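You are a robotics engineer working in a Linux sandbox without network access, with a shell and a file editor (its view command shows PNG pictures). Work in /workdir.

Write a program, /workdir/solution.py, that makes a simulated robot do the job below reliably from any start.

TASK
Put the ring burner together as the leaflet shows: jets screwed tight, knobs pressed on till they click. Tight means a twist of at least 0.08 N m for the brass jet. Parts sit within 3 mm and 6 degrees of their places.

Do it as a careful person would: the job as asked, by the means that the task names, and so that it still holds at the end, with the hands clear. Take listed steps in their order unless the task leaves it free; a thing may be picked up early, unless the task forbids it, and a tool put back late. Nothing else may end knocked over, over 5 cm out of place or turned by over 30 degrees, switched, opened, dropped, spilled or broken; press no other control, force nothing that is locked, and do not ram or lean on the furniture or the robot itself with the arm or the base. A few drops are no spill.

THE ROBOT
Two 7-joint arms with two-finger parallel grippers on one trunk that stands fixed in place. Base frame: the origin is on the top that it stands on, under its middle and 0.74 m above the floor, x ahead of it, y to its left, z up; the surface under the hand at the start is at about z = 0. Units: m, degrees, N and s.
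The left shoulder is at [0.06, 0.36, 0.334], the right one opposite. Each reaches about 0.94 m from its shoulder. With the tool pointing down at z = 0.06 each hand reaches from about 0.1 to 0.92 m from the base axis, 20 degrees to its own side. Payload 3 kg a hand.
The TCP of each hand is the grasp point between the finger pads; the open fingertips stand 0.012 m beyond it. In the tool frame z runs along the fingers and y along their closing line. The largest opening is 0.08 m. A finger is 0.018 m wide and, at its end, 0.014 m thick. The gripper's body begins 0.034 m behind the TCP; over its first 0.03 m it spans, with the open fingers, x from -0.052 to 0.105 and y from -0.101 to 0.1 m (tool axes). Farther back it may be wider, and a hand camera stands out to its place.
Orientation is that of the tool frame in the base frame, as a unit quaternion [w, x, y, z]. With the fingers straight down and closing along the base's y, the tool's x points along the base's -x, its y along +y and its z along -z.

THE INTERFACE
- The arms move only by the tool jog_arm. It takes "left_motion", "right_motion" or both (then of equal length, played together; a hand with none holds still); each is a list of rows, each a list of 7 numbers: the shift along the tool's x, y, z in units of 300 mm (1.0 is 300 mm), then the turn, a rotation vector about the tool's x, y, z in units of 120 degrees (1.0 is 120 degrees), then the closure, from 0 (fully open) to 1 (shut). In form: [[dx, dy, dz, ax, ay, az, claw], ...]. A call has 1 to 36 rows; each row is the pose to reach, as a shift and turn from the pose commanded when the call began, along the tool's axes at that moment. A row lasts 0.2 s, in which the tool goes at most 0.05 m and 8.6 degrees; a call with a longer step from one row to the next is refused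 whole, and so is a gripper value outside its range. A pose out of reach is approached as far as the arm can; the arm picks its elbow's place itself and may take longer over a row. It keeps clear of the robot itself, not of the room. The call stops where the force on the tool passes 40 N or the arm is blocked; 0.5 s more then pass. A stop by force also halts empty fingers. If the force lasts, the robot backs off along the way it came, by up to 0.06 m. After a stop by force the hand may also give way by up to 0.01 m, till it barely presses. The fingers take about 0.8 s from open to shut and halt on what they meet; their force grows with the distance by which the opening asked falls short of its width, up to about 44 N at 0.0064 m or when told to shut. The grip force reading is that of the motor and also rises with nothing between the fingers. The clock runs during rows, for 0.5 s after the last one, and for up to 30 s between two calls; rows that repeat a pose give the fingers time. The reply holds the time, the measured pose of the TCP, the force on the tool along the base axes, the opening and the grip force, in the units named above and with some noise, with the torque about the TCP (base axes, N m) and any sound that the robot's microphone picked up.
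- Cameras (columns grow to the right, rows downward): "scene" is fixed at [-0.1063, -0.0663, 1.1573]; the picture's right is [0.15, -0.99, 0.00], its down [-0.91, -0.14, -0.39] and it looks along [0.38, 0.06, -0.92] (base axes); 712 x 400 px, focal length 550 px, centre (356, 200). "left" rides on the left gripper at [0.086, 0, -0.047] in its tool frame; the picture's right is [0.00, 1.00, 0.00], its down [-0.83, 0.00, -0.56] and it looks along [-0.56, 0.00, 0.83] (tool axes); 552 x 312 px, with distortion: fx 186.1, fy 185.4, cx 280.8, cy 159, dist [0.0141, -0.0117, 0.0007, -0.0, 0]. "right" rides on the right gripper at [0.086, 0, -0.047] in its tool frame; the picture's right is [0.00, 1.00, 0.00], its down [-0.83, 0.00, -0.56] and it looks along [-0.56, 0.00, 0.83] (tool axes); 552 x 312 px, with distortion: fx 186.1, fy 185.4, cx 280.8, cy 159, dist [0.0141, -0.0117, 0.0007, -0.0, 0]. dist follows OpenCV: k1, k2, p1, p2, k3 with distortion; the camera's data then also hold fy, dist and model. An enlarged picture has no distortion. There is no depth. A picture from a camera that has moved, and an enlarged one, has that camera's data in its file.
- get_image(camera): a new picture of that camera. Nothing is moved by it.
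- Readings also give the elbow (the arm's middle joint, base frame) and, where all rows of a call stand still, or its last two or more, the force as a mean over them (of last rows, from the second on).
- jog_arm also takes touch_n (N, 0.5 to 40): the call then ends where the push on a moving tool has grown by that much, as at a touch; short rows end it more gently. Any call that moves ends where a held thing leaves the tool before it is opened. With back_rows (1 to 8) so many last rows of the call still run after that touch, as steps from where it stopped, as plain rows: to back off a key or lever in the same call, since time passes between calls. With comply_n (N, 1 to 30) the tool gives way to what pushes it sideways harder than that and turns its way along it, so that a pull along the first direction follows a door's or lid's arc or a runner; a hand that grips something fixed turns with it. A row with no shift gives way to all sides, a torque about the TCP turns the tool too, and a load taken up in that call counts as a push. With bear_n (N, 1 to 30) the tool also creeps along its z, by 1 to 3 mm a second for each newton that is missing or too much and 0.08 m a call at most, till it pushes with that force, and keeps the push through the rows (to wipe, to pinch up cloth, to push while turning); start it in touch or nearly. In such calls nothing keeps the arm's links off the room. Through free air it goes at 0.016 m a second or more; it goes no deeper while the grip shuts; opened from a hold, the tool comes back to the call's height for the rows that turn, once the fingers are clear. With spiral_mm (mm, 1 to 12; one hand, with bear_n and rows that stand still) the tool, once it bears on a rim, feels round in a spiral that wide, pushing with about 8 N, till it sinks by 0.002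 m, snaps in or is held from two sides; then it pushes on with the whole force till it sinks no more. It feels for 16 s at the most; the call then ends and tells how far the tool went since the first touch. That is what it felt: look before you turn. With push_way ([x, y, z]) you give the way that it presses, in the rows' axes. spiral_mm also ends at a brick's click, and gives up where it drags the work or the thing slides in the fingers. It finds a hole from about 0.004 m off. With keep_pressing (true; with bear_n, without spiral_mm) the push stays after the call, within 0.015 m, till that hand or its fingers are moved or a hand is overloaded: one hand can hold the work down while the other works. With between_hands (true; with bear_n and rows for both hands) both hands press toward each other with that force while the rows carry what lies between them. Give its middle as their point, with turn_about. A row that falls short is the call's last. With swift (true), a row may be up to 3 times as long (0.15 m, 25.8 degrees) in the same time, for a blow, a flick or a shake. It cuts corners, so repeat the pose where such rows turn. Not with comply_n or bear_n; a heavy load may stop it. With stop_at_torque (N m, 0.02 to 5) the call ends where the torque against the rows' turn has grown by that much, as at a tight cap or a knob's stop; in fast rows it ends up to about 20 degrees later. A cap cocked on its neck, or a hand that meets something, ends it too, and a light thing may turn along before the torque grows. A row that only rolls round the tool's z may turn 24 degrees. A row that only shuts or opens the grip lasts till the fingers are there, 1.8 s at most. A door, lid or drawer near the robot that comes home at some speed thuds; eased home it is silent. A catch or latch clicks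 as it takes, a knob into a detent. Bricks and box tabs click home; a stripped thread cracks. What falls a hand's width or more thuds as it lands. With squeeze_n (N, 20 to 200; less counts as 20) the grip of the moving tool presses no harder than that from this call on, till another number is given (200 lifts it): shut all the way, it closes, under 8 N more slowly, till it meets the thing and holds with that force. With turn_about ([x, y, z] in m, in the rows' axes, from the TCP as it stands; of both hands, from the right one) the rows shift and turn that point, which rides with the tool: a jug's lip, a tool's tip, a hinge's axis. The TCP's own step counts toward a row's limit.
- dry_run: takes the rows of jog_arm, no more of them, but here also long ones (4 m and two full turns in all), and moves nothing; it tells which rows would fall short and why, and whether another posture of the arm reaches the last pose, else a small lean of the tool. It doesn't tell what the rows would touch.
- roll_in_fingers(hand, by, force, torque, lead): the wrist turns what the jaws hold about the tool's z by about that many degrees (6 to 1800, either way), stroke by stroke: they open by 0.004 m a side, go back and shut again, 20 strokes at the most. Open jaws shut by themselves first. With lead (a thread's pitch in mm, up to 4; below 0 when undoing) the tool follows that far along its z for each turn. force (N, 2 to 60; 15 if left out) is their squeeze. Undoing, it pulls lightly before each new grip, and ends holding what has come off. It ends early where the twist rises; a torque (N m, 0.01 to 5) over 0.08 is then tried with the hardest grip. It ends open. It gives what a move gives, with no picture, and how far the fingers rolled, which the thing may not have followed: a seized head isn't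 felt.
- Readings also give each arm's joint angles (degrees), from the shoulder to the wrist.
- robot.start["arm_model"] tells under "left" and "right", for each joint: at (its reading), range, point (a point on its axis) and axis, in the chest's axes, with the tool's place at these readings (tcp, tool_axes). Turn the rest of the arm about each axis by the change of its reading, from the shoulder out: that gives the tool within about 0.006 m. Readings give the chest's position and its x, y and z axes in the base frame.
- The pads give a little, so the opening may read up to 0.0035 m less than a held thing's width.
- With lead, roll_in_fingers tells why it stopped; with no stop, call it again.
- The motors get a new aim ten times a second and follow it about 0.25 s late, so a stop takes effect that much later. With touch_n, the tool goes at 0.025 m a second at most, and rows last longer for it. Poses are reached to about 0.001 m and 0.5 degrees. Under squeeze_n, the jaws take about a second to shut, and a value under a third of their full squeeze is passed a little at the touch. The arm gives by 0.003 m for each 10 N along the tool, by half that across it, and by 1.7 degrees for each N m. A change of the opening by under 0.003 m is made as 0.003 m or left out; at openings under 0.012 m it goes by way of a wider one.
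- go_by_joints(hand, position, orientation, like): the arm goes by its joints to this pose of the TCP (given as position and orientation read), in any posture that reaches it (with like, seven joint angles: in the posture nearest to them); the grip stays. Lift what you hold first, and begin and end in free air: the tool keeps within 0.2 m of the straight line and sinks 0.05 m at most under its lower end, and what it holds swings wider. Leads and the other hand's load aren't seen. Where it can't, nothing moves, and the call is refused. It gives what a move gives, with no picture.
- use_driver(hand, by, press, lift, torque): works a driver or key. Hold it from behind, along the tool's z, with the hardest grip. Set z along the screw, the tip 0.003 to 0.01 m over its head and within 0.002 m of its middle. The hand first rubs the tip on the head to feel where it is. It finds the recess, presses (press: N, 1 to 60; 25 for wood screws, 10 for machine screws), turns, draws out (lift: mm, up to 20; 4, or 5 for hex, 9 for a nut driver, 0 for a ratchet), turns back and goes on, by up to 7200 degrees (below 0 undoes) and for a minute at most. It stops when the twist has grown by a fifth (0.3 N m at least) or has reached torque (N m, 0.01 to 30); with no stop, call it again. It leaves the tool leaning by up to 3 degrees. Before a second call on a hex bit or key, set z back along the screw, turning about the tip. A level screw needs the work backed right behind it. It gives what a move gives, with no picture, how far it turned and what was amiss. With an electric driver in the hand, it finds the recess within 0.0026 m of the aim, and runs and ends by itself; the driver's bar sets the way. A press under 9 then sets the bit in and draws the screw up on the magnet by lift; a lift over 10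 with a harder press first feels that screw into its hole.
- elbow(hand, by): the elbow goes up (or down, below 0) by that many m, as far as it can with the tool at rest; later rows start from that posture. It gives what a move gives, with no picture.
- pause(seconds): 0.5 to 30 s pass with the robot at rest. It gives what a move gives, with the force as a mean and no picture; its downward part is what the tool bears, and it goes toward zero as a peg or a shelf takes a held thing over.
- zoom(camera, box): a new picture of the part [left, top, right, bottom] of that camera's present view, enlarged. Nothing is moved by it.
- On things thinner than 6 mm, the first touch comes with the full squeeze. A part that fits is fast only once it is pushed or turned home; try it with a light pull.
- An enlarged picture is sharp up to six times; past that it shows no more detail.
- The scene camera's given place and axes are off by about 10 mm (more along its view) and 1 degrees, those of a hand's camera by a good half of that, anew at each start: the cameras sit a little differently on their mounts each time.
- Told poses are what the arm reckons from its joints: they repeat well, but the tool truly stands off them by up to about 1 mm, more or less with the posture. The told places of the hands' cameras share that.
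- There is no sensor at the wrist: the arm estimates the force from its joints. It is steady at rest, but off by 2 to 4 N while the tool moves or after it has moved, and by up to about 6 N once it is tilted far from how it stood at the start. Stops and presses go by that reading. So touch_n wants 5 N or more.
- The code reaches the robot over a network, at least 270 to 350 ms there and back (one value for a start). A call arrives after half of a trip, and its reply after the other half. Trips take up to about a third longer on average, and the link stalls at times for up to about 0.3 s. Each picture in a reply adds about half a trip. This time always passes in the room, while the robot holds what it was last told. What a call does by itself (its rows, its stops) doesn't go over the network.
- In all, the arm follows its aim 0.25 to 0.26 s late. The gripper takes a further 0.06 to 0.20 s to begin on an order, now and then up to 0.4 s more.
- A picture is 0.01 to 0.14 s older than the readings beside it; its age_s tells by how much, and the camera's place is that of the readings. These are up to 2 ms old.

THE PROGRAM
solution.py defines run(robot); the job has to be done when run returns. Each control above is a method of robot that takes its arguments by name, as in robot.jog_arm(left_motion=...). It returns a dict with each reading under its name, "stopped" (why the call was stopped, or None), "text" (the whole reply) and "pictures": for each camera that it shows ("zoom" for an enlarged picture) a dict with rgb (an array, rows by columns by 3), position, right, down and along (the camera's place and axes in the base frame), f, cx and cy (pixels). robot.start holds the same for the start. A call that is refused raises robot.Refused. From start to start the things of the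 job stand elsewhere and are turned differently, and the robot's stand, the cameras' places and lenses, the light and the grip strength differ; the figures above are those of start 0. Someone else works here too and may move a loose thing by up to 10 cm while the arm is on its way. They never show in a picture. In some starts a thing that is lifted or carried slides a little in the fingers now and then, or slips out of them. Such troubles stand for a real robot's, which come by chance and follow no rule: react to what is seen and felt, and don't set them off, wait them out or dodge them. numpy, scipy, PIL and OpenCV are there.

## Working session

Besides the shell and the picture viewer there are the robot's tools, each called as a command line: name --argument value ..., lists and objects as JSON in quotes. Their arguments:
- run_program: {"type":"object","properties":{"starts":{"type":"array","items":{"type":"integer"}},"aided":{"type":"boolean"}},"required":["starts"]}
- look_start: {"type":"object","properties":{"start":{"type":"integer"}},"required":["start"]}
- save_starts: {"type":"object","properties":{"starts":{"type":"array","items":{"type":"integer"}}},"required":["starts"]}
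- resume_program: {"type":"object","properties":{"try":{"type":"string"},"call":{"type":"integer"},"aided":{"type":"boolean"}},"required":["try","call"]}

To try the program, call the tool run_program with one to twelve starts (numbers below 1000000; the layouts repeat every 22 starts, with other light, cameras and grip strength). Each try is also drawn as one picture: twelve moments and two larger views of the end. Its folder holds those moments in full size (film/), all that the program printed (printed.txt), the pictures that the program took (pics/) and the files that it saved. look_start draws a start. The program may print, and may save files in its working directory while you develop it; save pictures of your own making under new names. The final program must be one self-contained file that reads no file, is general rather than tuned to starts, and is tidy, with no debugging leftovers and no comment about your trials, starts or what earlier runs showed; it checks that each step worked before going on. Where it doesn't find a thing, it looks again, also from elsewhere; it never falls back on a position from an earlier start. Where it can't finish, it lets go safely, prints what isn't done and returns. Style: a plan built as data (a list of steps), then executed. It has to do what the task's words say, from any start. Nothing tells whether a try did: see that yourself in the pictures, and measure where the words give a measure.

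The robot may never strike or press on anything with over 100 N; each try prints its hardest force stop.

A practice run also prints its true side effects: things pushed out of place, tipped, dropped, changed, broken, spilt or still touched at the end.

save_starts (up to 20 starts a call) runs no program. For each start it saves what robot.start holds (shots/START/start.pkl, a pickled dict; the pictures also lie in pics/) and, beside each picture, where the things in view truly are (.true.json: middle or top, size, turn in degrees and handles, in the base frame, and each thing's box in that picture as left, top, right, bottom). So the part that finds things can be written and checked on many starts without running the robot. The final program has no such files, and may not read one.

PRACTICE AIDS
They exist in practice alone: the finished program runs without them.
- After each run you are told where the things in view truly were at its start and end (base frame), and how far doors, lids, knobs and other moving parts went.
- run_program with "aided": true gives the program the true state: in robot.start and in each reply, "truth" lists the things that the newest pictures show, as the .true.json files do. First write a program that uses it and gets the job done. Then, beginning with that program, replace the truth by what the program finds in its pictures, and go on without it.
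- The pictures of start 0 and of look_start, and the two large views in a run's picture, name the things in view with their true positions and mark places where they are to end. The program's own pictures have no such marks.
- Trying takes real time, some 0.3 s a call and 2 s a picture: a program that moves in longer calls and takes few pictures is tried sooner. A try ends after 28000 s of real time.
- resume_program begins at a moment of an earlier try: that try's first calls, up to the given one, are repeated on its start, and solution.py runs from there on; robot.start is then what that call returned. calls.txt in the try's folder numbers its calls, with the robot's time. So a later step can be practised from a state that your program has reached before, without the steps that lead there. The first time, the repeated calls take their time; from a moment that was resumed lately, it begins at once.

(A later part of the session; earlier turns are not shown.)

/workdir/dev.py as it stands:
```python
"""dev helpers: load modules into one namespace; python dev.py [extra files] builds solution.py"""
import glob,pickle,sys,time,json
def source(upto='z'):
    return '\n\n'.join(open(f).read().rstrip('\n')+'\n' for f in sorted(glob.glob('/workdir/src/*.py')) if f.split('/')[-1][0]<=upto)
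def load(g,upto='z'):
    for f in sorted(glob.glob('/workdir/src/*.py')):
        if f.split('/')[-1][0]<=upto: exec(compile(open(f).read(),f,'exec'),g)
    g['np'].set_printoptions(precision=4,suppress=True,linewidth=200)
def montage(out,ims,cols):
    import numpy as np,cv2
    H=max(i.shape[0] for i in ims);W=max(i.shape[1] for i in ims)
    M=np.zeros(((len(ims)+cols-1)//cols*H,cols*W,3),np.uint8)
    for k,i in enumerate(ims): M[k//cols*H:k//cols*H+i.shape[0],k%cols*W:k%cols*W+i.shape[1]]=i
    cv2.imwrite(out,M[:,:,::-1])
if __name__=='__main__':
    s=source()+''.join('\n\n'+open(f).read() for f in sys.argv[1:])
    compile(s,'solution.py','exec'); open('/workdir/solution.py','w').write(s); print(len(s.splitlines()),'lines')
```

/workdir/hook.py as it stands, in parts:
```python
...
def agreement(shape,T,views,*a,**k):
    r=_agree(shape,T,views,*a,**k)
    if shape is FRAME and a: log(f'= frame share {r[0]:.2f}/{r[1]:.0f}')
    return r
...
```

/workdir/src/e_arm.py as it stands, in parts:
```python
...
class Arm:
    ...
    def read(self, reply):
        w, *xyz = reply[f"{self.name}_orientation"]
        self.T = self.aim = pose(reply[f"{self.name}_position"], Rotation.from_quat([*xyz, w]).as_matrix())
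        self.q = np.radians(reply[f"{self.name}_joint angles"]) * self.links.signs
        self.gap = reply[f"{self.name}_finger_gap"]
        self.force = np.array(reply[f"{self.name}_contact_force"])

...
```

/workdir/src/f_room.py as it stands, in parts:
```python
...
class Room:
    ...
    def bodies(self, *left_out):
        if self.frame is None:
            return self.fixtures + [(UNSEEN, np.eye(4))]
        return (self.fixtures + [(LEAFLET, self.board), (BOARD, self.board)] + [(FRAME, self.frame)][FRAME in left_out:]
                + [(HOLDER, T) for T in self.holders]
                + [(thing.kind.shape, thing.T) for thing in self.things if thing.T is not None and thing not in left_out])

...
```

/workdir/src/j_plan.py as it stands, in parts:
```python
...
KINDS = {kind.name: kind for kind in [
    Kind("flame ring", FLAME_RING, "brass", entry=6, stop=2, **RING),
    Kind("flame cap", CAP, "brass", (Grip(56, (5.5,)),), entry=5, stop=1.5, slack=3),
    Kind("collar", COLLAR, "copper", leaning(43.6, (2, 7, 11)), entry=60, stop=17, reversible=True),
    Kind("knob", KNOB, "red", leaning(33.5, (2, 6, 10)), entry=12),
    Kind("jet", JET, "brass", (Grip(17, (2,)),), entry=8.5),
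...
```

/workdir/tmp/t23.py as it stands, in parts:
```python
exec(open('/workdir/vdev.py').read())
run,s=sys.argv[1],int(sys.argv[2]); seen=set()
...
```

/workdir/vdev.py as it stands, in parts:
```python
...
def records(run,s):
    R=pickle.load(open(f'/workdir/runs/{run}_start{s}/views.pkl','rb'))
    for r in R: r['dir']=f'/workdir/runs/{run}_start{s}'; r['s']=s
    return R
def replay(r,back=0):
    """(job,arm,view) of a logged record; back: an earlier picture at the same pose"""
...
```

```bash
cd /workdir && cat > tmp/t25.py <<'E'
exec(open('/workdir/vdev.py').read())
run=sys.argv[1]; res={}
for s in map(int,sys.argv[2:]):
  for r in records(run,s):
    if r['tag']!='check' or r['pose'] is None: continue
    job,arm,v=replay(r); room=job.room; kind=KINDS[r['kind']]; th=[t for t in room.things if t.T is not None and np.allclose(t.T,r['pose'])][0]
    a=agreement(kind.shape,th.T,[v],room.bodies(th)); res.setdefault(kind.name,[]).append((round(a[0],2),s,r['n'],round(a[1])))
for k,x in res.items(): x.sort(); print(k,'median',x[len(x)//2][0],'lowest',[tuple(map(float,y)) for y in x[:4]])
E
OMP_NUM_THREADS=1 python tmp/t25.py 018 22 23 24 25 26 27 28 29 30 31 32; ./vw 018 28:609,670,676,680 22:836,841
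```

```text
jet median 0.65 lowest [(0.55, 28.0, 104.0, 85.0), (0.56, 26.0, 129.0, 87.0), (0.57, 24.0, 105.0, 86.0), (0.57, 28.0, 156.0, 86.0)]
tube median 0.7 lowest [(0.0, 28.0, 312.0, 0.0), (0.0, 28.0, 387.0, 0.0), (0.53, 28.0, 266.0, 202.0), (0.55, 25.0, 343.0, 196.0)]
collar median 0.8 lowest [(0.0, 24.0, 360.0, 0.0), (0.0, 24.0, 391.0, 0.0), (0.0, 24.0, 418.0, 0.0), (0.0, 25.0, 467.0, 0.0)]
cup median 0.68 lowest [(0.0, 24.0, 444.0, 0.0), (0.0, 25.0, 493.0, 0.0), (0.0, 28.0, 494.0, 0.0), (0.65, 27.0, 474.0, 220.0)]
burner ring median 0.44 lowest [(0.0, 24.0, 470.0, 0.0), (0.0, 25.0, 521.0, 0.0), (0.0, 28.0, 523.0, 0.0), (0.16, 31.0, 506.0, 376.0)]
flame ring median 0.75 lowest [(0.0, 24.0, 499.0, 0.0), (0.0, 28.0, 551.0, 0.0), (0.23, 31.0, 534.0, 253.0), (0.45, 25.0, 547.0, 101.0)]
flame cap median 0.6 lowest [(0.0, 24.0, 527.0, 0.0), (0.0, 25.0, 572.0, 0.0), (0.0, 28.0, 577.0, 0.0), (0.58, 31.0, 560.0, 117.0)]
pan support median 0.57 lowest [(0.0, 22.0, 776.0, 0.0), (0.0, 22.0, 801.0, 0.0), (0.0, 24.0, 557.0, 0.0), (0.0, 24.0, 590.0, 0.0)]
knob median 0.55 lowest [(0.0, 24.0, 1350.0, 0.0), (0.0, 25.0, 719.0, 0.0), (0.0, 28.0, 752.0, 0.0), (0.4, 29.0, 741.0, 82.0)]
```

View /workdir/tmp/v.png

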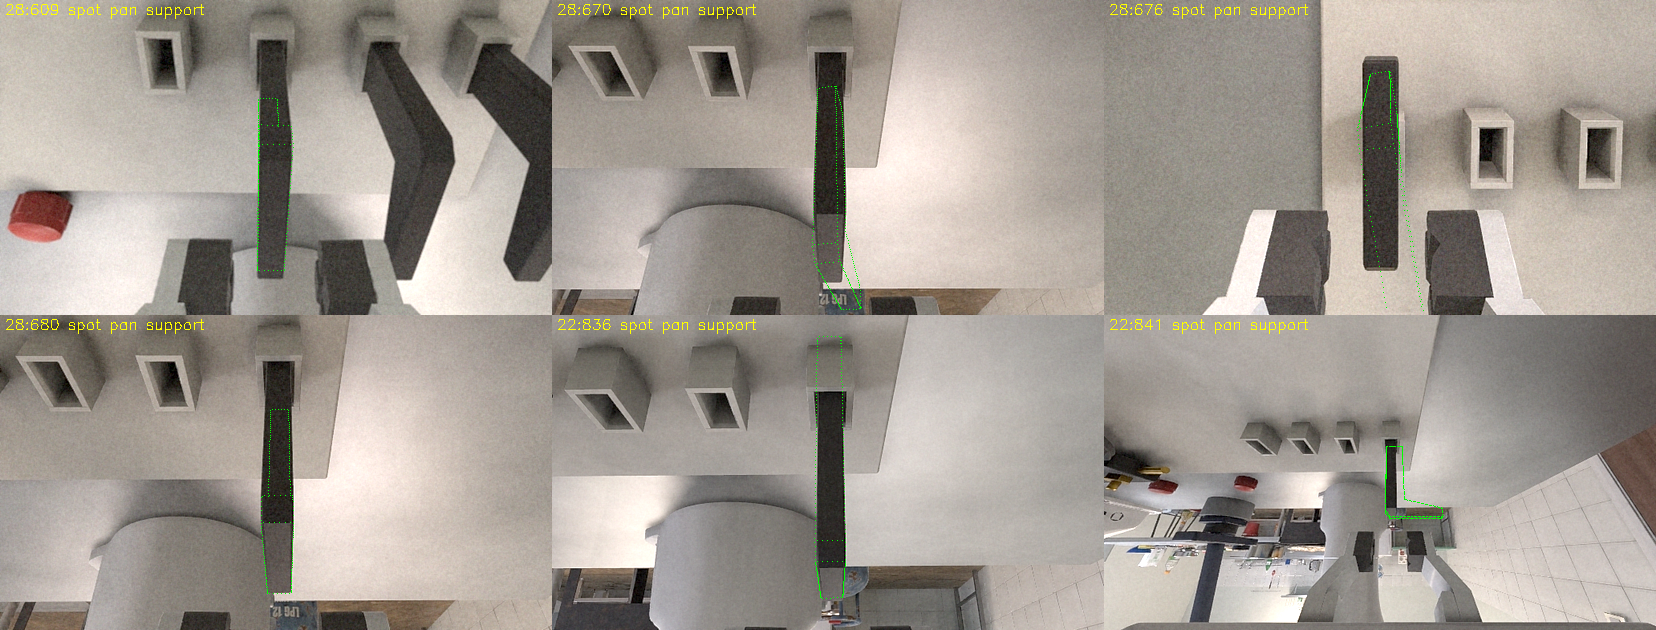

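```bash
cd /workdir && wc -l src/*.py && cat dev.py ed.py mk.py hook.py
```

```text
   296 src/a_geometry.py
    56 src/b_shapes.py
   122 src/c_kinematics.py
   282 src/d_vision.py
   134 src/e_arm.py
   254 src/f_room.py
   142 src/g_search.py
   256 src/h_moves.py
   441 src/i_job.py
    74 src/j_plan.py
  2057 total
## context 5
Knob click is reported as "heard: snap" (20-30 N); "pop" = pulled off (never pull a snapped knob: lifts the frame). After bear_n the commanded pose stays deep (0.35 mm/N): unload first.
follow_frame/make_sure_of_frame handle a shifted frame. Run 018 = first full aided no-cache run, starts 22..32.
"""dev helpers: load modules into one namespace; python dev.py [extra files] builds solution.py"""
import glob,pickle,sys,time,json
def source(upto='z'):
    return '\n\n'.join(open(f).read().rstrip('\n')+'\n' for f in sorted(glob.glob('/workdir/src/*.py')) if f.split('/')[-1][0]<=upto)
def load(g,upto='z'):
    for f in sorted(glob.glob('/workdir/src/*.py')):
        if f.split('/')[-1][0]<=upto: exec(compile(open(f).read(),f,'exec'),g)
    g['np'].set_printoptions(precision=4,suppress=True,linewidth=200)
def montage(out,ims,cols):
    import numpy as np,cv2
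    H=max(i.shape[0] for i in ims);W=max(i.shape[1] for i in ims)
    M=np.zeros(((len(ims)+cols-1)//cols*H,cols*W,3),np.uint8)
    for k,i in enumerate(ims): M[k//cols*H:k//cols*H+i.shape[0],k%cols*W:k%cols*W+i.shape[1]]=i
    cv2.imwrite(out,M[:,:,::-1])
if __name__=='__main__':
    s=source()+''.join('\n\n'+open(f).read() for f in sys.argv[1:])
    compile(s,'solution.py','exec'); open('/workdir/solution.py','w').write(s); print(len(s.splitlines()),'lines')
def sub(f,a,b):
    f='/workdir/src/'+f+'.py' if '.' not in f else f
    s=open(f).read(); assert s.count(a)==1,(f,a,s.count(a)); open(f,'w').write(s.replace(a,b))
def cut(f,a,b,new):
    """replace from a up to (not including) b; b None = to the end"""
    f='/workdir/src/'+f+'.py' if '.' not in f else f
    s=open(f).read(); assert s.count(a)==1,(f,a,s.count(a)); i=s.index(a); j=len(s) if b is None else s.index(b,i+1); open(f,'w').write(s[:i]+new+s[j:])
"""python mk.py 'python settings' : builds solution.py with the dev hook"""
import sys,pickle,zlib,base64,numpy as np,dev,os
dev.load(globals(),'a')
if not os.path.exists('data/keys.pkl'):
    K={}
    for s in range(22):
        st=pickle.load(open(f'data/survey{s}.pkl','rb'))['start']; K[s]=tuple(np.round(st['left_position'],3))+tuple(np.round(st['right_position'],3))
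    pickle.dump(K,open('data/keys.pkl','wb'))
K=pickle.load(open('data/keys.pkl','rb')); assert len(set(K.values()))==22; C={}
for s in range(22):
    m={h:pickle.load(open(f'data/mount{s}{h}.pkl','rb')) for h in('left','right')}
    C[K[s]]=dict(s=s,mount={h:m[h][0] for h in m},frame=blend(m['left'][1],m['right'][1],[.5])[0],found=pickle.load(open(f'data/found{s}.pkl','rb')))
s=dev.source()+f"\n\nDEVDATA={base64.b85encode(zlib.compress(pickle.dumps(C)))!r}\nCACHE=True; GO_ON=True; ONLY={{}}; LIMIT=3000\n"+open('hook.py').read()+'\n'+'\n'.join(sys.argv[1:])+'\n'
compile(s,'solution.py','exec'); open('solution.py','w').write(s); print('built',len(s))
# ---- dev hook (not part of the final program)
import base64, pickle, time, traceback, zlib
DEV = pickle.loads(zlib.decompress(base64.b85decode(DEVDATA)))
NAMES={'mixing tube':'tube','copper air collar':'collar','burner ring':'burner ring','centre burner cup':'cup','brass flame ring':'flame ring','brass flame cap':'flame cap','pan support':'pan support','brass jet':'jet'}
class D: n=0; t=0; truth=[]; views=[]; depth=0; f=open('log.txt','w'); job=None; cpu=time.process_time()
def log(*a): print(f'{D.n:4d} {D.t:6.1f} '+' '*D.depth+' '.join(map(str,a)),file=D.f,flush=True)
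def f3(v): return '('+' '.join(f'{x*1000:.1f}' for x in v)+')'
def fT(T): return 'None' if T is None else f3(T[:3,3])+f' t{angle(T[:3,2],Z):.1f}'
class Spy:
    def __init__(s,r): s.r=r; s.start=r.start; s.Refused=r.Refused
    def __getattr__(s,name):
        def call(**k):
            D.n+=1
            try: rep=getattr(s.r,name)(**k)
            except s.Refused as e: log('REFUSED',name,e,np.round(k.get('like',0)).astype(int).tolist()); raise
            D.t=rep.get('time',D.t)
            if rep.get('truth'): D.truth=rep['truth']
            if name not in('zoom','dry_run'):
                h=k.get('hand') or ('left' if 'left_motion' in k else 'right')
                opt={a:(np.round(b,2).tolist() if a=='push_way' else b) for a,b in k.items() if a not in('left_motion','right_motion','hand','position','orientation','like')}
                w,*xyz=rep[h+'_orientation']; R=Rotation.from_quat([*xyz,w]).as_matrix()
                extra=[l for l in rep['text'].split('\n') if not any(l.startswith(p) for p in("head pan","left joints","right joints",'left_','right_','time','chest','truth'))]
                log('.',name[:4],h[0],len(k.get(h+'_motion',[])) or '',opt or '',f3(rep[h+'_position']),f't{angle(R[:,2],-Z):.0f}','F',np.round(rep[h+'_contact_force']).astype(int).tolist(),f"g{rep[h+'_finger_gap']*1000:.1f}",'q'+','.join(str(round(x)) for x in rep[h+'_joint angles'])+f" off{np.abs(np.subtract(rep[h+'_joint angles'],k['like'])).max():.0f}" if name=='go_by_joints' else '',rep['stopped'] or '',' '.join(extra)[:400])
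            return rep
        return call
def versus(kind,T):
    tt=[x for x in D.truth if isinstance(x,dict) and NAMES.get(x['name'])==kind.name]
    if T is None or not tt: return ''
    m=apply(T,kind.shape.middle); b=min(tt,key=lambda x:np.linalg.norm(m-x['centre']))
    return f"err {f3(m-b['centre'])} true tilt {b['tilt']}" if np.linalg.norm(m-b['centre'])<0.04 else 'no truth near'
def note(tag,arm,kind,T):
    D.views.append(dict(n=D.n,tag=tag,hand=arm.name,T=arm.T,q=arm.q,gap=arm.gap,mount=arm.mount,kind=kind.name,pose=T,frame=D.job.room.frame,board=D.job.room.board,held=arm.held and (arm.held.kind.name,arm.held_at),
        things=[(t.kind.name,t.T,t.fitted) for t in D.job.room.things],holders=list(D.job.room.holders),oq=D.job.room.other(arm).q,truth=D.truth))
    pickle.dump(D.views,open('views.pkl','wb'))
def trace(cls,name,after=None):
    raw=cls.__dict__[name]; fn=getattr(cls,name)
    def w(*a,**k):
        log('>',name,*[x.name for x in a if isinstance(x,Step)]); D.depth+=1; r=None; t=time.process_time()
        try: r=fn(*a,**k); return r
        except Setback as e: log('! '+str(e)); raise
        finally:
            D.depth-=1
            if after:
                try: after(r,*a[1:])
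                except Exception as e: log('hook',repr(e))
            if time.process_time()-t>8: log('< cpu',name,round(time.process_time()-t))
    setattr(cls,name,w)
def a_spot(r,arm,th): log('= spot',fT(th.T),versus(th.kind,th.T)); note('spot',arm,th.kind,th.T)
def a_held(r,arm): T=arm.T@arm.held_at; log('= held',f3(arm.held_at[:3,3]),np.degrees(arm.held_at[:3,2]).round(1),versus(arm.held.kind,T)); note('held',arm,arm.held.kind,T)
def a_seat(r,arm,step): log('= seat off',f3(r[:3,3]-(D.job.room.frame@step.seat)[:3,3])); note('seat',arm,step.kind,r)
def a_check(r,arm,step,th): log('= check',th.T is not None and f3(th.T[:3,3]-(D.job.room.frame@step.seat)[:3,3]),fT(th.T),versus(th.kind,th.T)); note('check',arm,th.kind,th.T)
def a_plan(r,*a): log('= plan',*((r[0].arm.name,f'cost {r[0].cost:.1f} final',f3(r[0].final[:3,3]),f'tilt {np.degrees(np.arcsin(r[0].final[2,0])):.0f} gap {r[0].gap*1000:.0f}','q',np.degrees(r[0].q).round().astype(int).tolist()) if r and r[0] else ['none']))
for n,a in dict(take_stock=None,spot=a_spot,measure_held=a_held,measure_seat=a_seat,grasp=None,let_go=None,set_down=None,bring=None,lower=None,check=a_check,fit_part=None).items(): trace(Job,n,a)
trace(Job,'taking',a_plan)
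trace(Job,'follow_frame',lambda r,v: log('= frame moved',r,fT(D.job.room.frame)))
_agree=agreement
def agreement(shape,T,views,*a,**k):
    r=_agree(shape,T,views,*a,**k)
    if shape is FRAME and a: log(f'= frame share {r[0]:.2f}/{r[1]:.0f}')
    return r
real_run=run
def run(robot):
    t0=time.time(); key=tuple(np.round(robot.start['left_position'],3))+tuple(np.round(robot.start['right_position'],3)); c=DEV.get(key); spy=Spy(robot); init=Job.__init__; carry=Job.carry_out
    def new_init(s,*a):
        init(s,*a); D.job=s
        if c and CACHE:
            for arm in s.room.arms: arm.mount=c['mount'][arm.name]
            s.room.board=s.room.frame=c['frame']
            for name,Ts in c['found'].items():
                for T in Ts:
                    s.room.things.append(Thing(KINDS[name],T))
                    if name=='pan support': s.room.holders.append(resting(HOLDER,swing(T[:3,2],Z)@T[:3,:3],np.r_[T[:2,3],BOARD_TOP]))
    def new_carry(s,step):
        if c and c['s'] in ONLY and not any(w in step.name for w in ONLY[c['s']]): return
        if time.time()-t0>LIMIT: raise Setback('dev time limit')
        try: carry(s,step)
        except Setback as e:
            if not GO_ON: raise
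            print('GIVEN UP',step.name,e)
    Job.__init__=new_init; Job.carry_out=new_carry
    try: real_run(spy)
    except Exception: print(traceback.format_exc()[-900:]); log(traceback.format_exc())
    print(f'real {time.time()-t0:.0f} cpu {time.process_time()-D.cpu:.0f} sim {D.t:.0f} calls {D.n}')
```

```bash
cd /workdir && cat src/a_geometry.py src/b_shapes.py src/c_kinematics.py
```

```text
import itertools
from collections import Counter, namedtuple
from contextlib import suppress
from dataclasses import dataclass
from functools import cached_property

import cv2
import numpy as np
from scipy.optimize import least_squares
from scipy.sparse.csgraph import dijkstra
from scipy.spatial import cKDTree
from scipy.spatial.distance import cdist
from scipy.spatial.transform import Rotation

MM = 0.001
X, Y, Z = np.eye(3)


# ---------------------------------------------------------------- poses

def unit(v):
    return np.asarray(v, float) / (np.linalg.norm(v, axis=-1, keepdims=True) + 1e-12)


def spin(vector):
    """Rotation matrix of a rotation vector in radians."""
    return cv2.Rodrigues(np.asarray(vector, float))[0]


def turn(axis, degrees):
    return spin(unit(axis) * np.radians(degrees))


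def spin_vector(R):
    return Rotation.from_matrix(R).as_rotvec()


def angle(a, b):
    return np.degrees(np.arccos(np.clip(unit(a) @ unit(b), -1, 1)))


def swing(a, b):
    """The shortest rotation that takes direction a to direction b."""
    axis = np.cross(a, b)
    if np.linalg.norm(axis) < 1e-9:
        axis = np.cross(a, X if abs(unit(a)[0]) < 0.9 else Y)
    return turn(axis, angle(a, b))


def pose(p=(0, 0, 0), R=None):
    T = np.eye(4)
    T[:3, 3] = p
    if R is not None:
        T[:3, :3] = R
    return T


def inverse(T):
    return pose(-T[:3, :3].T @ T[:3, 3], T[:3, :3].T)


def apply(T, points):
    """The points as placed by a pose, or by each of several."""
    return np.asarray(points, float) @ T[..., :3, :3].swapaxes(-1, -2) + (T[:, None, :3, 3] if T.ndim > 2 else T[:3, 3])


def shifted(T, by):
    T = T.copy()
    T[..., :3, 3] += by
    return T


def turned(T, R, about):
    return pose(about + R @ (T[:3, 3] - about), R @ T[:3, :3])


def apart(A, B):
    """Distance and angle in degrees between two poses."""
    return (np.linalg.norm(A[:3, 3] - B[:3, 3]),
            np.degrees(np.linalg.norm(spin_vector(A[:3, :3].T @ B[:3, :3]))))


def close(A, B, millimetres, degrees):
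    return bool(np.all(np.less(apart(A, B), (millimetres * MM, degrees))))


def blend(A, B, shares):
    """Poses at these shares of the straight way from A to B."""
    vector = spin_vector(A[:3, :3].T @ B[:3, :3])
    return [pose(A[:3, 3] + s * (B[:3, 3] - A[:3, 3]), A[:3, :3] @ spin(s * vector)) for s in shares]


def between(A, B, step=20 * MM, step_degrees=8):
    """Evenly spaced poses from A (left out) to B."""
    distance, degrees = apart(A, B)
    count = int(max(1, np.ceil(distance / step), np.ceil(degrees / step_degrees)))
    return blend(A, B, np.arange(1, count + 1) / count)


def pointing_down(yaw, tilt=0):
    """A tool orientation; at yaw 0 the camera is on the robot's side, and a positive tilt lifts it."""
    return turn(Z, yaw) @ turn(Y, 180 + tilt)


# ---------------------------------------------------------------- solids

class Solid:
    """A flat outline (mm) swept into space, with its signed distance and its edges."""

    def __init__(self, outlines, at):
        self.outlines = [np.array(o, float) * MM for o in outlines]
        self.at = np.eye(4) if at is None else at
        self.back = inverse(self.at)
        corners = np.vstack(self.outlines)
        self.cell = max(0.2 * MM, np.ptp(corners, axis=0).max() / 500)
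        self.low = corners.min(0) - 12 * MM
        self.high = corners.max(0) + 12 * MM
        columns, rows = np.ceil((self.high - self.low) / self.cell).astype(int) + 1
        mask = np.zeros((rows, columns), np.uint8)
        cv2.fillPoly(mask, [np.round((o - self.low) / self.cell * 16).astype(np.int32)
                            for o in self.filled()], 1, shift=4)
        outside, inside = (cv2.distanceTransform(m, cv2.DIST_L2, 5) for m in (1 - mask, mask))
        self.field = (outside - np.maximum(inside - 1, 0)) * self.cell

    def filled(self):
        return self.outlines

    def flat_distance(self, a, b):
        ca, cb = np.clip(a, self.low[0], self.high[0]), np.clip(b, self.low[1], self.high[1])
        near = self.field[((cb - self.low[1]) / self.cell + 0.5).astype(int),
                          ((ca - self.low[0]) / self.cell + 0.5).astype(int)]
        return near + np.hypot(a - ca, b - cb)

    def sides(self):
        for outline in self.outlines:
            yield from zip(outline, np.roll(outline, -1, axis=0))


def line(a, b, step):
    count = max(1, int(round(np.linalg.norm(np.subtract(b, a)) / step)))
    s = (np.arange(count)[:, None] + 0.5) / count
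    return a + s * np.subtract(b, a), np.tile(unit(np.subtract(b, a)), (count, 1))


def circle(radius, z, step):
    count = max(10, int(2 * np.pi * radius / step))
    t = np.arange(count) * 2 * np.pi / count
    return (np.c_[radius * np.cos(t), radius * np.sin(t), np.full(count, z)],
            np.c_[-np.sin(t), np.cos(t), np.zeros(count)])


def joined(pairs):
    return tuple(np.vstack(column) for column in zip(*pairs))


class Lathe(Solid):
    """A solid of revolution about z, from (radius, z) corners."""

    def __init__(self, profile, at=None):
        super().__init__([profile], at)

    def filled(self):
        outline = self.outlines[0].copy()
        outline[outline[:, 0] == 0, 0] = -12 * MM
        return [outline]

    def distance(self, p):
        return self.flat_distance(np.hypot(p[..., 0], p[..., 1]), p[..., 2])

    def creases(self, step):
        return joined(circle(r, z, step) for r, z in self.outlines[0] if r > 0)

    def contours(self, eye, step):
        """The lines along which the view from the eye grazes the cones and cylinders."""
        found = []
        for (r0, z0), (r1, z1) in self.sides():
            if abs(z1 - z0) < step or r0 + r1 == 0:
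                continue
            cosine = (r0 + (r1 - r0) * (eye[2] - z0) / (z1 - z0)) / (np.hypot(*eye[:2]) + 1e-9)
            if abs(cosine) < 1:
                for t in np.arctan2(eye[1], eye[0]) + np.arccos(cosine) * np.array([-1, 1]):
                    way = np.array([np.cos(t), np.sin(t), 0])
                    found.append(line(r0 * way + z0 * Z, r1 * way + z1 * Z, step))
        return found

    def skin(self, step):
        rings = [p for a, b in self.sides() for p in [a, *line(a, b, step)[0][1:]]]
        return np.vstack([circle(r, z, step)[0] for r, z in rings if r > 0])


class Prism(Solid):
    """Outlines in x and y (later ones are holes), drawn out between two heights."""

    def __init__(self, outlines, heights, at=None):
        super().__init__(outlines, at)
        self.heights = np.array(heights, float) * MM

    def distance(self, p):
        flat = self.flat_distance(p[..., 0], p[..., 1])
        tall = np.abs(p[..., 2] - self.heights.mean()) - np.ptp(self.heights) / 2
        return np.minimum(np.maximum(flat, tall), 0) + np.hypot(np.maximum(flat, 0), np.maximum(tall, 0))

    def creases(self, step):
        found = [line(np.r_[a, z], np.r_[b, z], step) for a, b in self.sides() for z in self.heights]
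        found += [line(np.r_[a, self.heights[0]], np.r_[a, self.heights[1]], step)
                  for outline in self.outlines if len(outline) < 16 for a in outline]
        return joined(found)

    def contours(self, eye, step):
        return []

    def skin(self, step):
        grid = np.stack(np.meshgrid(*map(np.arange, self.low, self.high, (step, step))), -1).reshape(-1, 2)
        face = grid[self.flat_distance(*grid.T) <= 0]
        rim = np.vstack([np.vstack([a, line(a, b, step)[0]]) for a, b in self.sides()])
        levels = np.linspace(*self.heights, int(np.ptp(self.heights) / step) + 2)
        return np.vstack([np.c_[face, np.full(len(face), z)] for z in self.heights]
                         + [np.c_[rim, np.full(len(rim), z)] for z in levels])


def rectangle(x0, x1, y0, y1):
    return [(x0, y0), (x1, y0), (x1, y1), (x0, y1)]


def block(x0, x1, y0, y1, z0, z1, at=None):
    return Prism([rectangle(x0, x1, y0, y1)], (z0, z1), at)


def polygon(radius, count, x=0, y=0, phase=0):
    t = np.radians(phase) + np.arange(count) * 2 * np.pi / count
    return np.c_[x + radius * np.cos(t), y + radius * np.sin(t)]


def mm(x=0, y=0, z=0, R=None):
    return pose(np.array([x, y, z]) * MM, R)


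class Shape:
    """A rigid union of solids, less the bores."""

    def __init__(self, solids, bores=(), step=1.5):
        self.solids, self.bores, self.step = list(solids), list(bores), step * MM
        self.creases = joined((apply(s.at, p), t @ s.at[:3, :3].T)
                              for s in self.solids + self.bores for p, t in [s.creases(self.step)])
        on_surface = np.abs(self.distance(self.creases[0])) < 0.8 * MM
        self.creases = tuple(column[on_surface] for column in self.creases)
        low, high = self.creases[0].min(0), self.creases[0].max(0)
        self.middle, self.half = (low + high) / 2, (high - low) / 2
        self.radius = np.linalg.norm(self.creases[0] - self.middle, axis=1).max()
        self.skins, self.sketches = {}, {}

    def distance(self, points):
        distance = np.min([s.distance(apply(s.back, points)) for s in self.solids], axis=0)
        for bore in self.bores:
            distance = np.maximum(distance, -bore.distance(apply(bore.back, points)))
        return distance

    def skin(self, step=4 * MM):
        if step not in self.skins:
            self.skins[step] = np.vstack([apply(s.at, s.skin(step)) for s in self.solids])
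        return self.skins[step]

    def hides(self, points, eye):
        """Which of the points this shape hides from the eye (all in its own frame)."""
        way = unit(eye - points)
        nearest = np.sum((self.middle - points) * way, axis=1)
        half = self.radius ** 2 - np.sum((points + nearest[:, None] * way - self.middle) ** 2, axis=1)
        half = np.sqrt(np.maximum(half, 0))
        gone = np.maximum(nearest - half, 0.8 * MM)
        end = np.minimum(nearest + half, np.linalg.norm(eye - points, axis=1) - 20 * MM)
        hidden = np.zeros(len(points), bool)
        live = np.flatnonzero(gone < end)
        while len(live):
            distance = self.distance(points[live] + gone[live, None] * way[live])
            hidden[live] = distance < -0.1 * MM
            gone[live] += np.maximum(distance, 0.4 * MM + 0.15 * np.minimum(gone[live], 15 * MM))
            live = live[~hidden[live] & (gone[live] < end[live])]
        return hidden

    def edges(self, eye, thin=1):
        """Points and tangents of the edges that are seen from the eye."""
        found = [self.creases]
        for s in self.solids:
            found += [(apply(s.at, p), t @ s.at[:3, :3].T) for p, t in s.contours(apply(s.back, eye), self.step)]
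        points, tangents = (column[::thin] for column in joined(found))
        seen = ~self.hides(points, eye)
        return points[seen], tangents[seen]

    def sketch(self, eye):
        """Fewer points of the edges, as seen from about the eye."""
        way = eye - self.middle
        key = (*np.round(5 * unit(way)), np.round(2 * np.log(np.linalg.norm(way))))
        if key not in self.sketches:
            self.sketches[key] = self.edges(self.middle + unit(key[:3]) * np.exp(key[3] / 2),
                                            thin=max(1, len(self.creases[0]) // 300))
        return self.sketches[key]
# ---------------------------------------------------------------- the parts (mm, standing on z = 0)

BOARD_TOP = 10 * MM
STUDS = [(0, 0), (0, -68), (0, 68)]
STEMS = [(-143, -34), (-143, 34)]
SOCKETS = [mm(R=turn(Z, bearing)) @ mm(112.4) for bearing in (-135, 135, -45, 45)]
ON_EDGE = mm(R=turn(X, 90))


def lathe(*profile, step=1.5):
    return Shape([Lathe(profile)], step=step)


BOARD = Shape([block(-190, 150, -440, 440, -10, 0), block(-189, 149, -439, 439, -50, -1)], step=6)
LEAFLET = Shape([Prism([[(152, -10), (304, 253), (330, 253), (330, -10)]], (-213, 213), ON_EDGE)], step=30)
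FITTINGS = Shape(
    [Lathe([(0, 19.7), (11.9, 19.7), (11.9, 26.2), (10.5, 28), (3.8, 28), (3.8, 36.2), (0, 36.2)], mm(*at))
     for at in STUDS]
    + [Prism([polygon(11.1, 6)], (27.9, 36), mm(*at)) for at in STEMS]
    + [Lathe([(0, 36), (3.9, 36), (3.9, 47), (2.9, 48), (0, 48)], mm(*at)) for at in STEMS]
    + [Lathe([(0, 54.3), (4.2, 54.3), (4.2, 87), (0, 87)], mm(-143.5, 0, 20.3) @ ON_EDGE)])
FRAME = Shape(
    [Lathe([(0, 0), (115, 0), (115, 14), (127.4, 14), (127.4, 19.7), (0, 19.7)]),
     block(-164.1, -115.5, -54.3, 54.3, 0, 27.9), *FITTINGS.solids]
    + [Prism([rectangle(-15.3, 15.3, -9.3, 9.3), rectangle(-12.4, 12.4, -6.4, 6.4)], (19.7, 62), at)
       for at in SOCKETS])

JET = lathe((4.5, 0), (8.35, 0), (8.35, 11.6), (8.35, 15.4), (3, 23.9), (0.7, 23.9), (0.7, 10), (4.5, 10), step=0.8)
TUBE = lathe((12.5, 0), (22, 0), (22, 3.2), (18, 3.2), (18, 54.4), (17, 55.4), (14, 55.4), (14, 61.5),
             (12.5, 62.6), (9.3, 62.6), (9.3, 40), (12.5, 36))
COLLAR = lathe((19, 0), (21.8, 0), (21.8, 18), (19, 18))
CUP = lathe((14.7, 0), (28, 0), (28, 17.3), (25, 17.3), (24.1, 16.3), (24.1, 7), (16.2, 7), (14.7, 5.3))
CAP = lathe((0, 0), (23, 0), (23, 5), (28.1, 5), (28.1, 12.6), (21.5, 17.6), (0, 18))
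KNOB = lathe((4, 0), (16.6, 0), (16.6, 13.3), (15.4, 13.3), (15.4, 19.8), (0, 21.5), (0, 12), (4, 12))
BURNER_RING = Shape(
    [Lathe([(46.7, 0), (89.8, 0), (89.8, 18), (86.5, 18), (86.5, 8), (49.9, 8), (49.9, 18), (46.7, 18)])],
    [Lathe([(0, -9), (14.6, -9), (14.6, 0), (14.6, 8), (14.6, 19), (0, 19)], mm(0, y)) for y in (-68, 68)], step=3)
FLAME_RING = lathe((50.5, 0), (86, 0), (86, 6), (90, 6), (90, 10), (84, 15.8), (52, 15.8), (46, 10),
                   (46, 6), (50.5, 6), step=3)
SUPPORT = Shape([Prism([[(-10.5, 0), (10.5, 0), (10.5, 86.6), (5.8, 92), (-52, 92), (-52, 82.4), (-10.5, 72.7)]],
                       (-4.8, 4.8), ON_EDGE)])
HOLDER = Shape([Prism([rectangle(-15.5, 15.5, -9.5, 9.5), rectangle(-11.5, 11.5, -6, 6)], (0, 22))])

# ---------------------------------------------------------------- the hand (mm, tool frame)

SIDEWAYS = mm(R=np.c_[Y, Z, X])
FINGER = Shape([Prism([[(0, 12), (13, 12), (15, 9), (15, -4), (26, -23), (26, -34), (0, -34)]], (-9, 9), SIDEWAYS)])
PALM = Shape([Prism([[(-20, -34), (20, -34), (32, -70), (32, -100), (-32, -100), (-32, -70)]], (-102, 102), ON_EDGE),
              Prism([[(-26, -41), (-45, -41), (-52, -48), (-52, -86), (-26, -86)]], (-21, 21), ON_EDGE),
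              Prism([[(66, -60), (90, -46), (99, -52), (105, -62), (75, -90), (30, -100), (30, -86)]],
                    (-14, 14), ON_EDGE)], step=5)
CAMERA = mm(86, 0, -47, np.c_[Y, (-0.8269, 0, -0.5624), (-0.5624, 0, 0.8269)])


def finger_places(gap):
    return [pose(side * gap / 2 * Y, turn(Z, 90 - 90 * side)) for side in (1, -1)]
# ---------------------------------------------------------------- kinematics

JOINT_OFFSETS = np.array([(0, 0, 0), (0, 0, 0), (0, 0, 0), (82.5, 0, 316), (-82.5, 0, 384), (0, 0, 0),
                          (-88, 0, 0)]) * MM
TOOL_LENGTH = 207 * MM
# Rods that cover the arm: link (-1 is the foot), both ends and radius in mm, number of balls.
RODS = [(-1, (0, 0, -290), (0, 0, -210), 72, 3), (-1, (-85, 0, -290), (-50, 0, -255), 70, 2),
        (0, (0, 0, -140), (0, -25, -70), 58, 2), (0, (0, -70, 0), (0, 70, 0), 58, 4),
        (1, (0, 25, 70), (0, 0, 210), 57, 4), (2, (50, 35, 265), (50, 35, 265), 57, 1),
        (3, (0, -58, 0), (0, 58, 0), 55, 3), (3, (-50, -35, 50), (-82.5, 0, 100), 57, 2),
        (4, (0, 0, -240), (0, -10, -190), 55, 2), (4, (0, -45, -145), (0, -85, -50), 38, 4),
        (4, (0, 0, 0), (0, -80, 0), 50, 3), (5, (-45, 0, -10), (-45, 0, -10), 58, 1),
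        (6, (0, 0, -42), (0, 0, 75), 47, 4), (6, (0, -72, 140), (0, 72, 140), 38, 5),
        (6, (-32, 0, 143), (55, 0, 128), 27, 3), (6, (88, 0, 147), (88, 0, 147), 20, 1),
        (6, (0, -45, 195), (0, 45, 195), 20, 4)]
BALL_LINK, BALL_AT, BALL_RADIUS = map(np.array, zip(*[
    (link, at * MM, radius * MM) for link, a, b, radius, count in RODS for at in np.linspace(a, b, count)]))
HAND_BALLS = (BALL_LINK == 6) & (BALL_AT[:, 2] > 0.1)
# How far the robot itself keeps a hand or an arm from each ball of another limb.
BALL_MARGIN = np.where(BALL_LINK < 0, 0, np.where(BALL_AT[:, 2] < -60 * MM, 7 * MM, 14 * MM))
UPPER_BALLS = (BALL_LINK >= 0) & (BALL_LINK <= 4)
BALL_PAIRS = np.nonzero((BALL_LINK[:, None] - BALL_LINK >= 4) & (BALL_LINK < 2)
                        | HAND_BALLS[:, None] & (BALL_LINK >= 2) & (BALL_LINK <= 4))
# The turns of the wrist about the tool's axis, away from the shoulder's direction, at which postures are sought.
WRIST_TURNS = np.radians([0, 180, *np.outer((1, -1), (8, 16, 26, 38, 52, 68, 85, 105, 125, 145, 163)).ravel()])


def about(axis, radians):
    return Rotation.from_rotvec(np.multiply.outer(radians.ravel(), axis)).as_matrix().reshape(*radians.shape, 3, 3)


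class Linkage:
    """One arm's kinematics. Joint angles are in radians and count alike for both arms."""

    def __init__(self, model, chest):
        self.shoulder = np.array(chest) + model['point'][0]
        self.signs = np.where(np.arange(7) % 2, 1, np.sign(model['axis'][0][2]))
        self.low, self.high = np.sort(np.radians(model['range']) * self.signs[:, None], axis=1).T
        self.side = np.sign(self.shoulder[1])

    def frames(self, q):
        R = np.broadcast_to(np.eye(3), q.shape[:-1] + (3, 3))
        p = np.broadcast_to(self.shoulder, q.shape[:-1] + (3,))
        turns, places = [], []
        for joint, offset in enumerate(JOINT_OFFSETS):
            p = p + R @ offset
            a, b = (2, 0) if joint % 2 else (0, 1)
            cos, sin = np.cos(q[..., joint, None]), np.sin(q[..., joint, None])
            before, R = R, R.copy()
            R[..., a] = cos * before[..., a] + sin * before[..., b]
            R[..., b] = cos * before[..., b] - sin * before[..., a]
            turns.append(R)
            places.append(p)
        return np.stack(turns, -3), np.stack(places, -2)

    def tool(self, q):
        R, p = self.frames(q)
        T = np.tile(np.eye(4), q.shape[:-1] + (1, 1))
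        T[..., :3, :3], T[..., :3, 3] = R[..., 6, :, :], p[..., 6, :] + TOOL_LENGTH * R[..., 6, :, 2]
        return T

    def balls(self, q):
        R, p = self.frames(q)
        centres = p[..., BALL_LINK, :] + np.einsum('...bij,bj->...bi', R[..., BALL_LINK, :, :], BALL_AT)
        centres[..., BALL_LINK < 0, :] = self.shoulder + BALL_AT[BALL_LINK < 0]
        return centres

    def own_clearance(self, balls):
        a, b = BALL_PAIRS
        needed = BALL_RADIUS[a] + BALL_RADIUS[b] + BALL_MARGIN[b] * (BALL_LINK[b] < 2)
        return (np.linalg.norm(balls[..., a, :] - balls[..., b, :], axis=-1) - needed).min(-1)

    def play(self, q):
        """How far the nearest joint is from its stop, in degrees."""
        return np.degrees(np.minimum(q - self.low, self.high - q).min(-1))

    def follow(self, q, targets, rounds=6):
        """The postures nearest to q that reach the targets, and which of them do."""
        free = True
        for _ in range(rounds):
            R, p = self.frames(q)
            tcp = p[:, 6] + TOOL_LENGTH * R[:, 6, :, 2]
            axes = np.stack([R[:, joint, :, 1 if joint % 2 else 2] for joint in range(7)], 1)
            J = np.concatenate([np.cross(axes, tcp[:, None] - p), 0.2 * axes], 2) * free
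            error = np.c_[targets[:, :3, 3] - tcp, 0.2 * spin_vector(targets[:, :3, :3] @ R[:, 6].transpose(0, 2, 1))]
            step = (J @ np.linalg.solve(J.transpose(0, 2, 1) @ J + 1e-4 * np.eye(6), error[..., None]))[..., 0]
            step /= np.maximum(1, np.abs(step).max(1, keepdims=True) / 0.4)
            q = np.clip(q + step, self.low, self.high)
            free = ((q > self.low) & (q < self.high))[..., None]
        return q, np.linalg.norm(error, axis=1) < 0.5 * MM

    def trace(self, q, path):
        """The postures along a path of poses, or None where the arm can't follow it."""
        postures = [q]
        for target in path:
            q, reached = self.follow(postures[-1][None], target[None])
            if not reached[0]:
                return None
            postures.append(q[0])
        return np.array(postures)

    def postures(self, targets):
        """For each target a spread of postures, solved in closed form, and which of them reach it."""
        (upper_x, _, upper_z), (fore_x, _, fore_z) = JOINT_OFFSETS[3:5]
        upper, fore = np.linalg.norm(JOINT_OFFSETS[3:5], axis=1)
        R = targets[:, None, :3, :3]
        flange = np.einsum('nij,ni->nj', R[:, 0], targets[:, :3, 3] - self.shoulder) - TOOL_LENGTH * Z
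        q7 = np.tile(np.pi - np.arctan2(flange[:, 1:2], flange[:, :1]) + WRIST_TURNS, 2)
        wrist = np.einsum('nkij,nj->nki', about(Z, q7), flange) - JOINT_OFFSETS[6]
        bend = (np.sum(wrist ** 2, axis=2) - upper ** 2 - fore ** 2) / (2 * upper * fore)
        q4 = np.arctan2(upper_x, upper_z) - np.arctan2(fore_x, fore_z) + np.arccos(bend.clip(-1, 1))
        along = (fore_z + upper_x * np.sin(q4) + upper_z * np.cos(q4)) / np.hypot(wrist[..., 0], wrist[..., 2])
        q6 = np.repeat((1, -1), len(WRIST_TURNS)) * np.arccos(along.clip(-1, 1)) - np.arctan2(wrist[..., 0], wrist[..., 2])
        seen = np.einsum('nkij,nkj->nki', about(Y, q6), wrist)
        q5 = np.pi - np.arctan2(seen[..., 1], seen[..., 0])
        R = R @ about(Z, -q7) @ about(Y, -q6) @ about(Z, -q5) @ about(Y, -q4)
        q = np.stack([np.arctan2(R[..., 1, 2], R[..., 0, 2]), np.arccos(R[..., 2, 2].clip(-1, 1)),
                      np.arctan2(R[..., 2, 1], -R[..., 2, 0]), q4, q5, q6, q7], -1)
        q = np.hstack([q, q * (1, -1, 1, 1, 1, 1, 1) + (np.pi, 0, np.pi, 0, 0, 0, 0)])
        middle = (self.low + self.high) / 2
        q = middle + (q - middle + np.pi) % (2 * np.pi) - np.pi
        return q, np.tile((np.abs(bend) < 1) & (np.abs(along) < 1), 2)
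```

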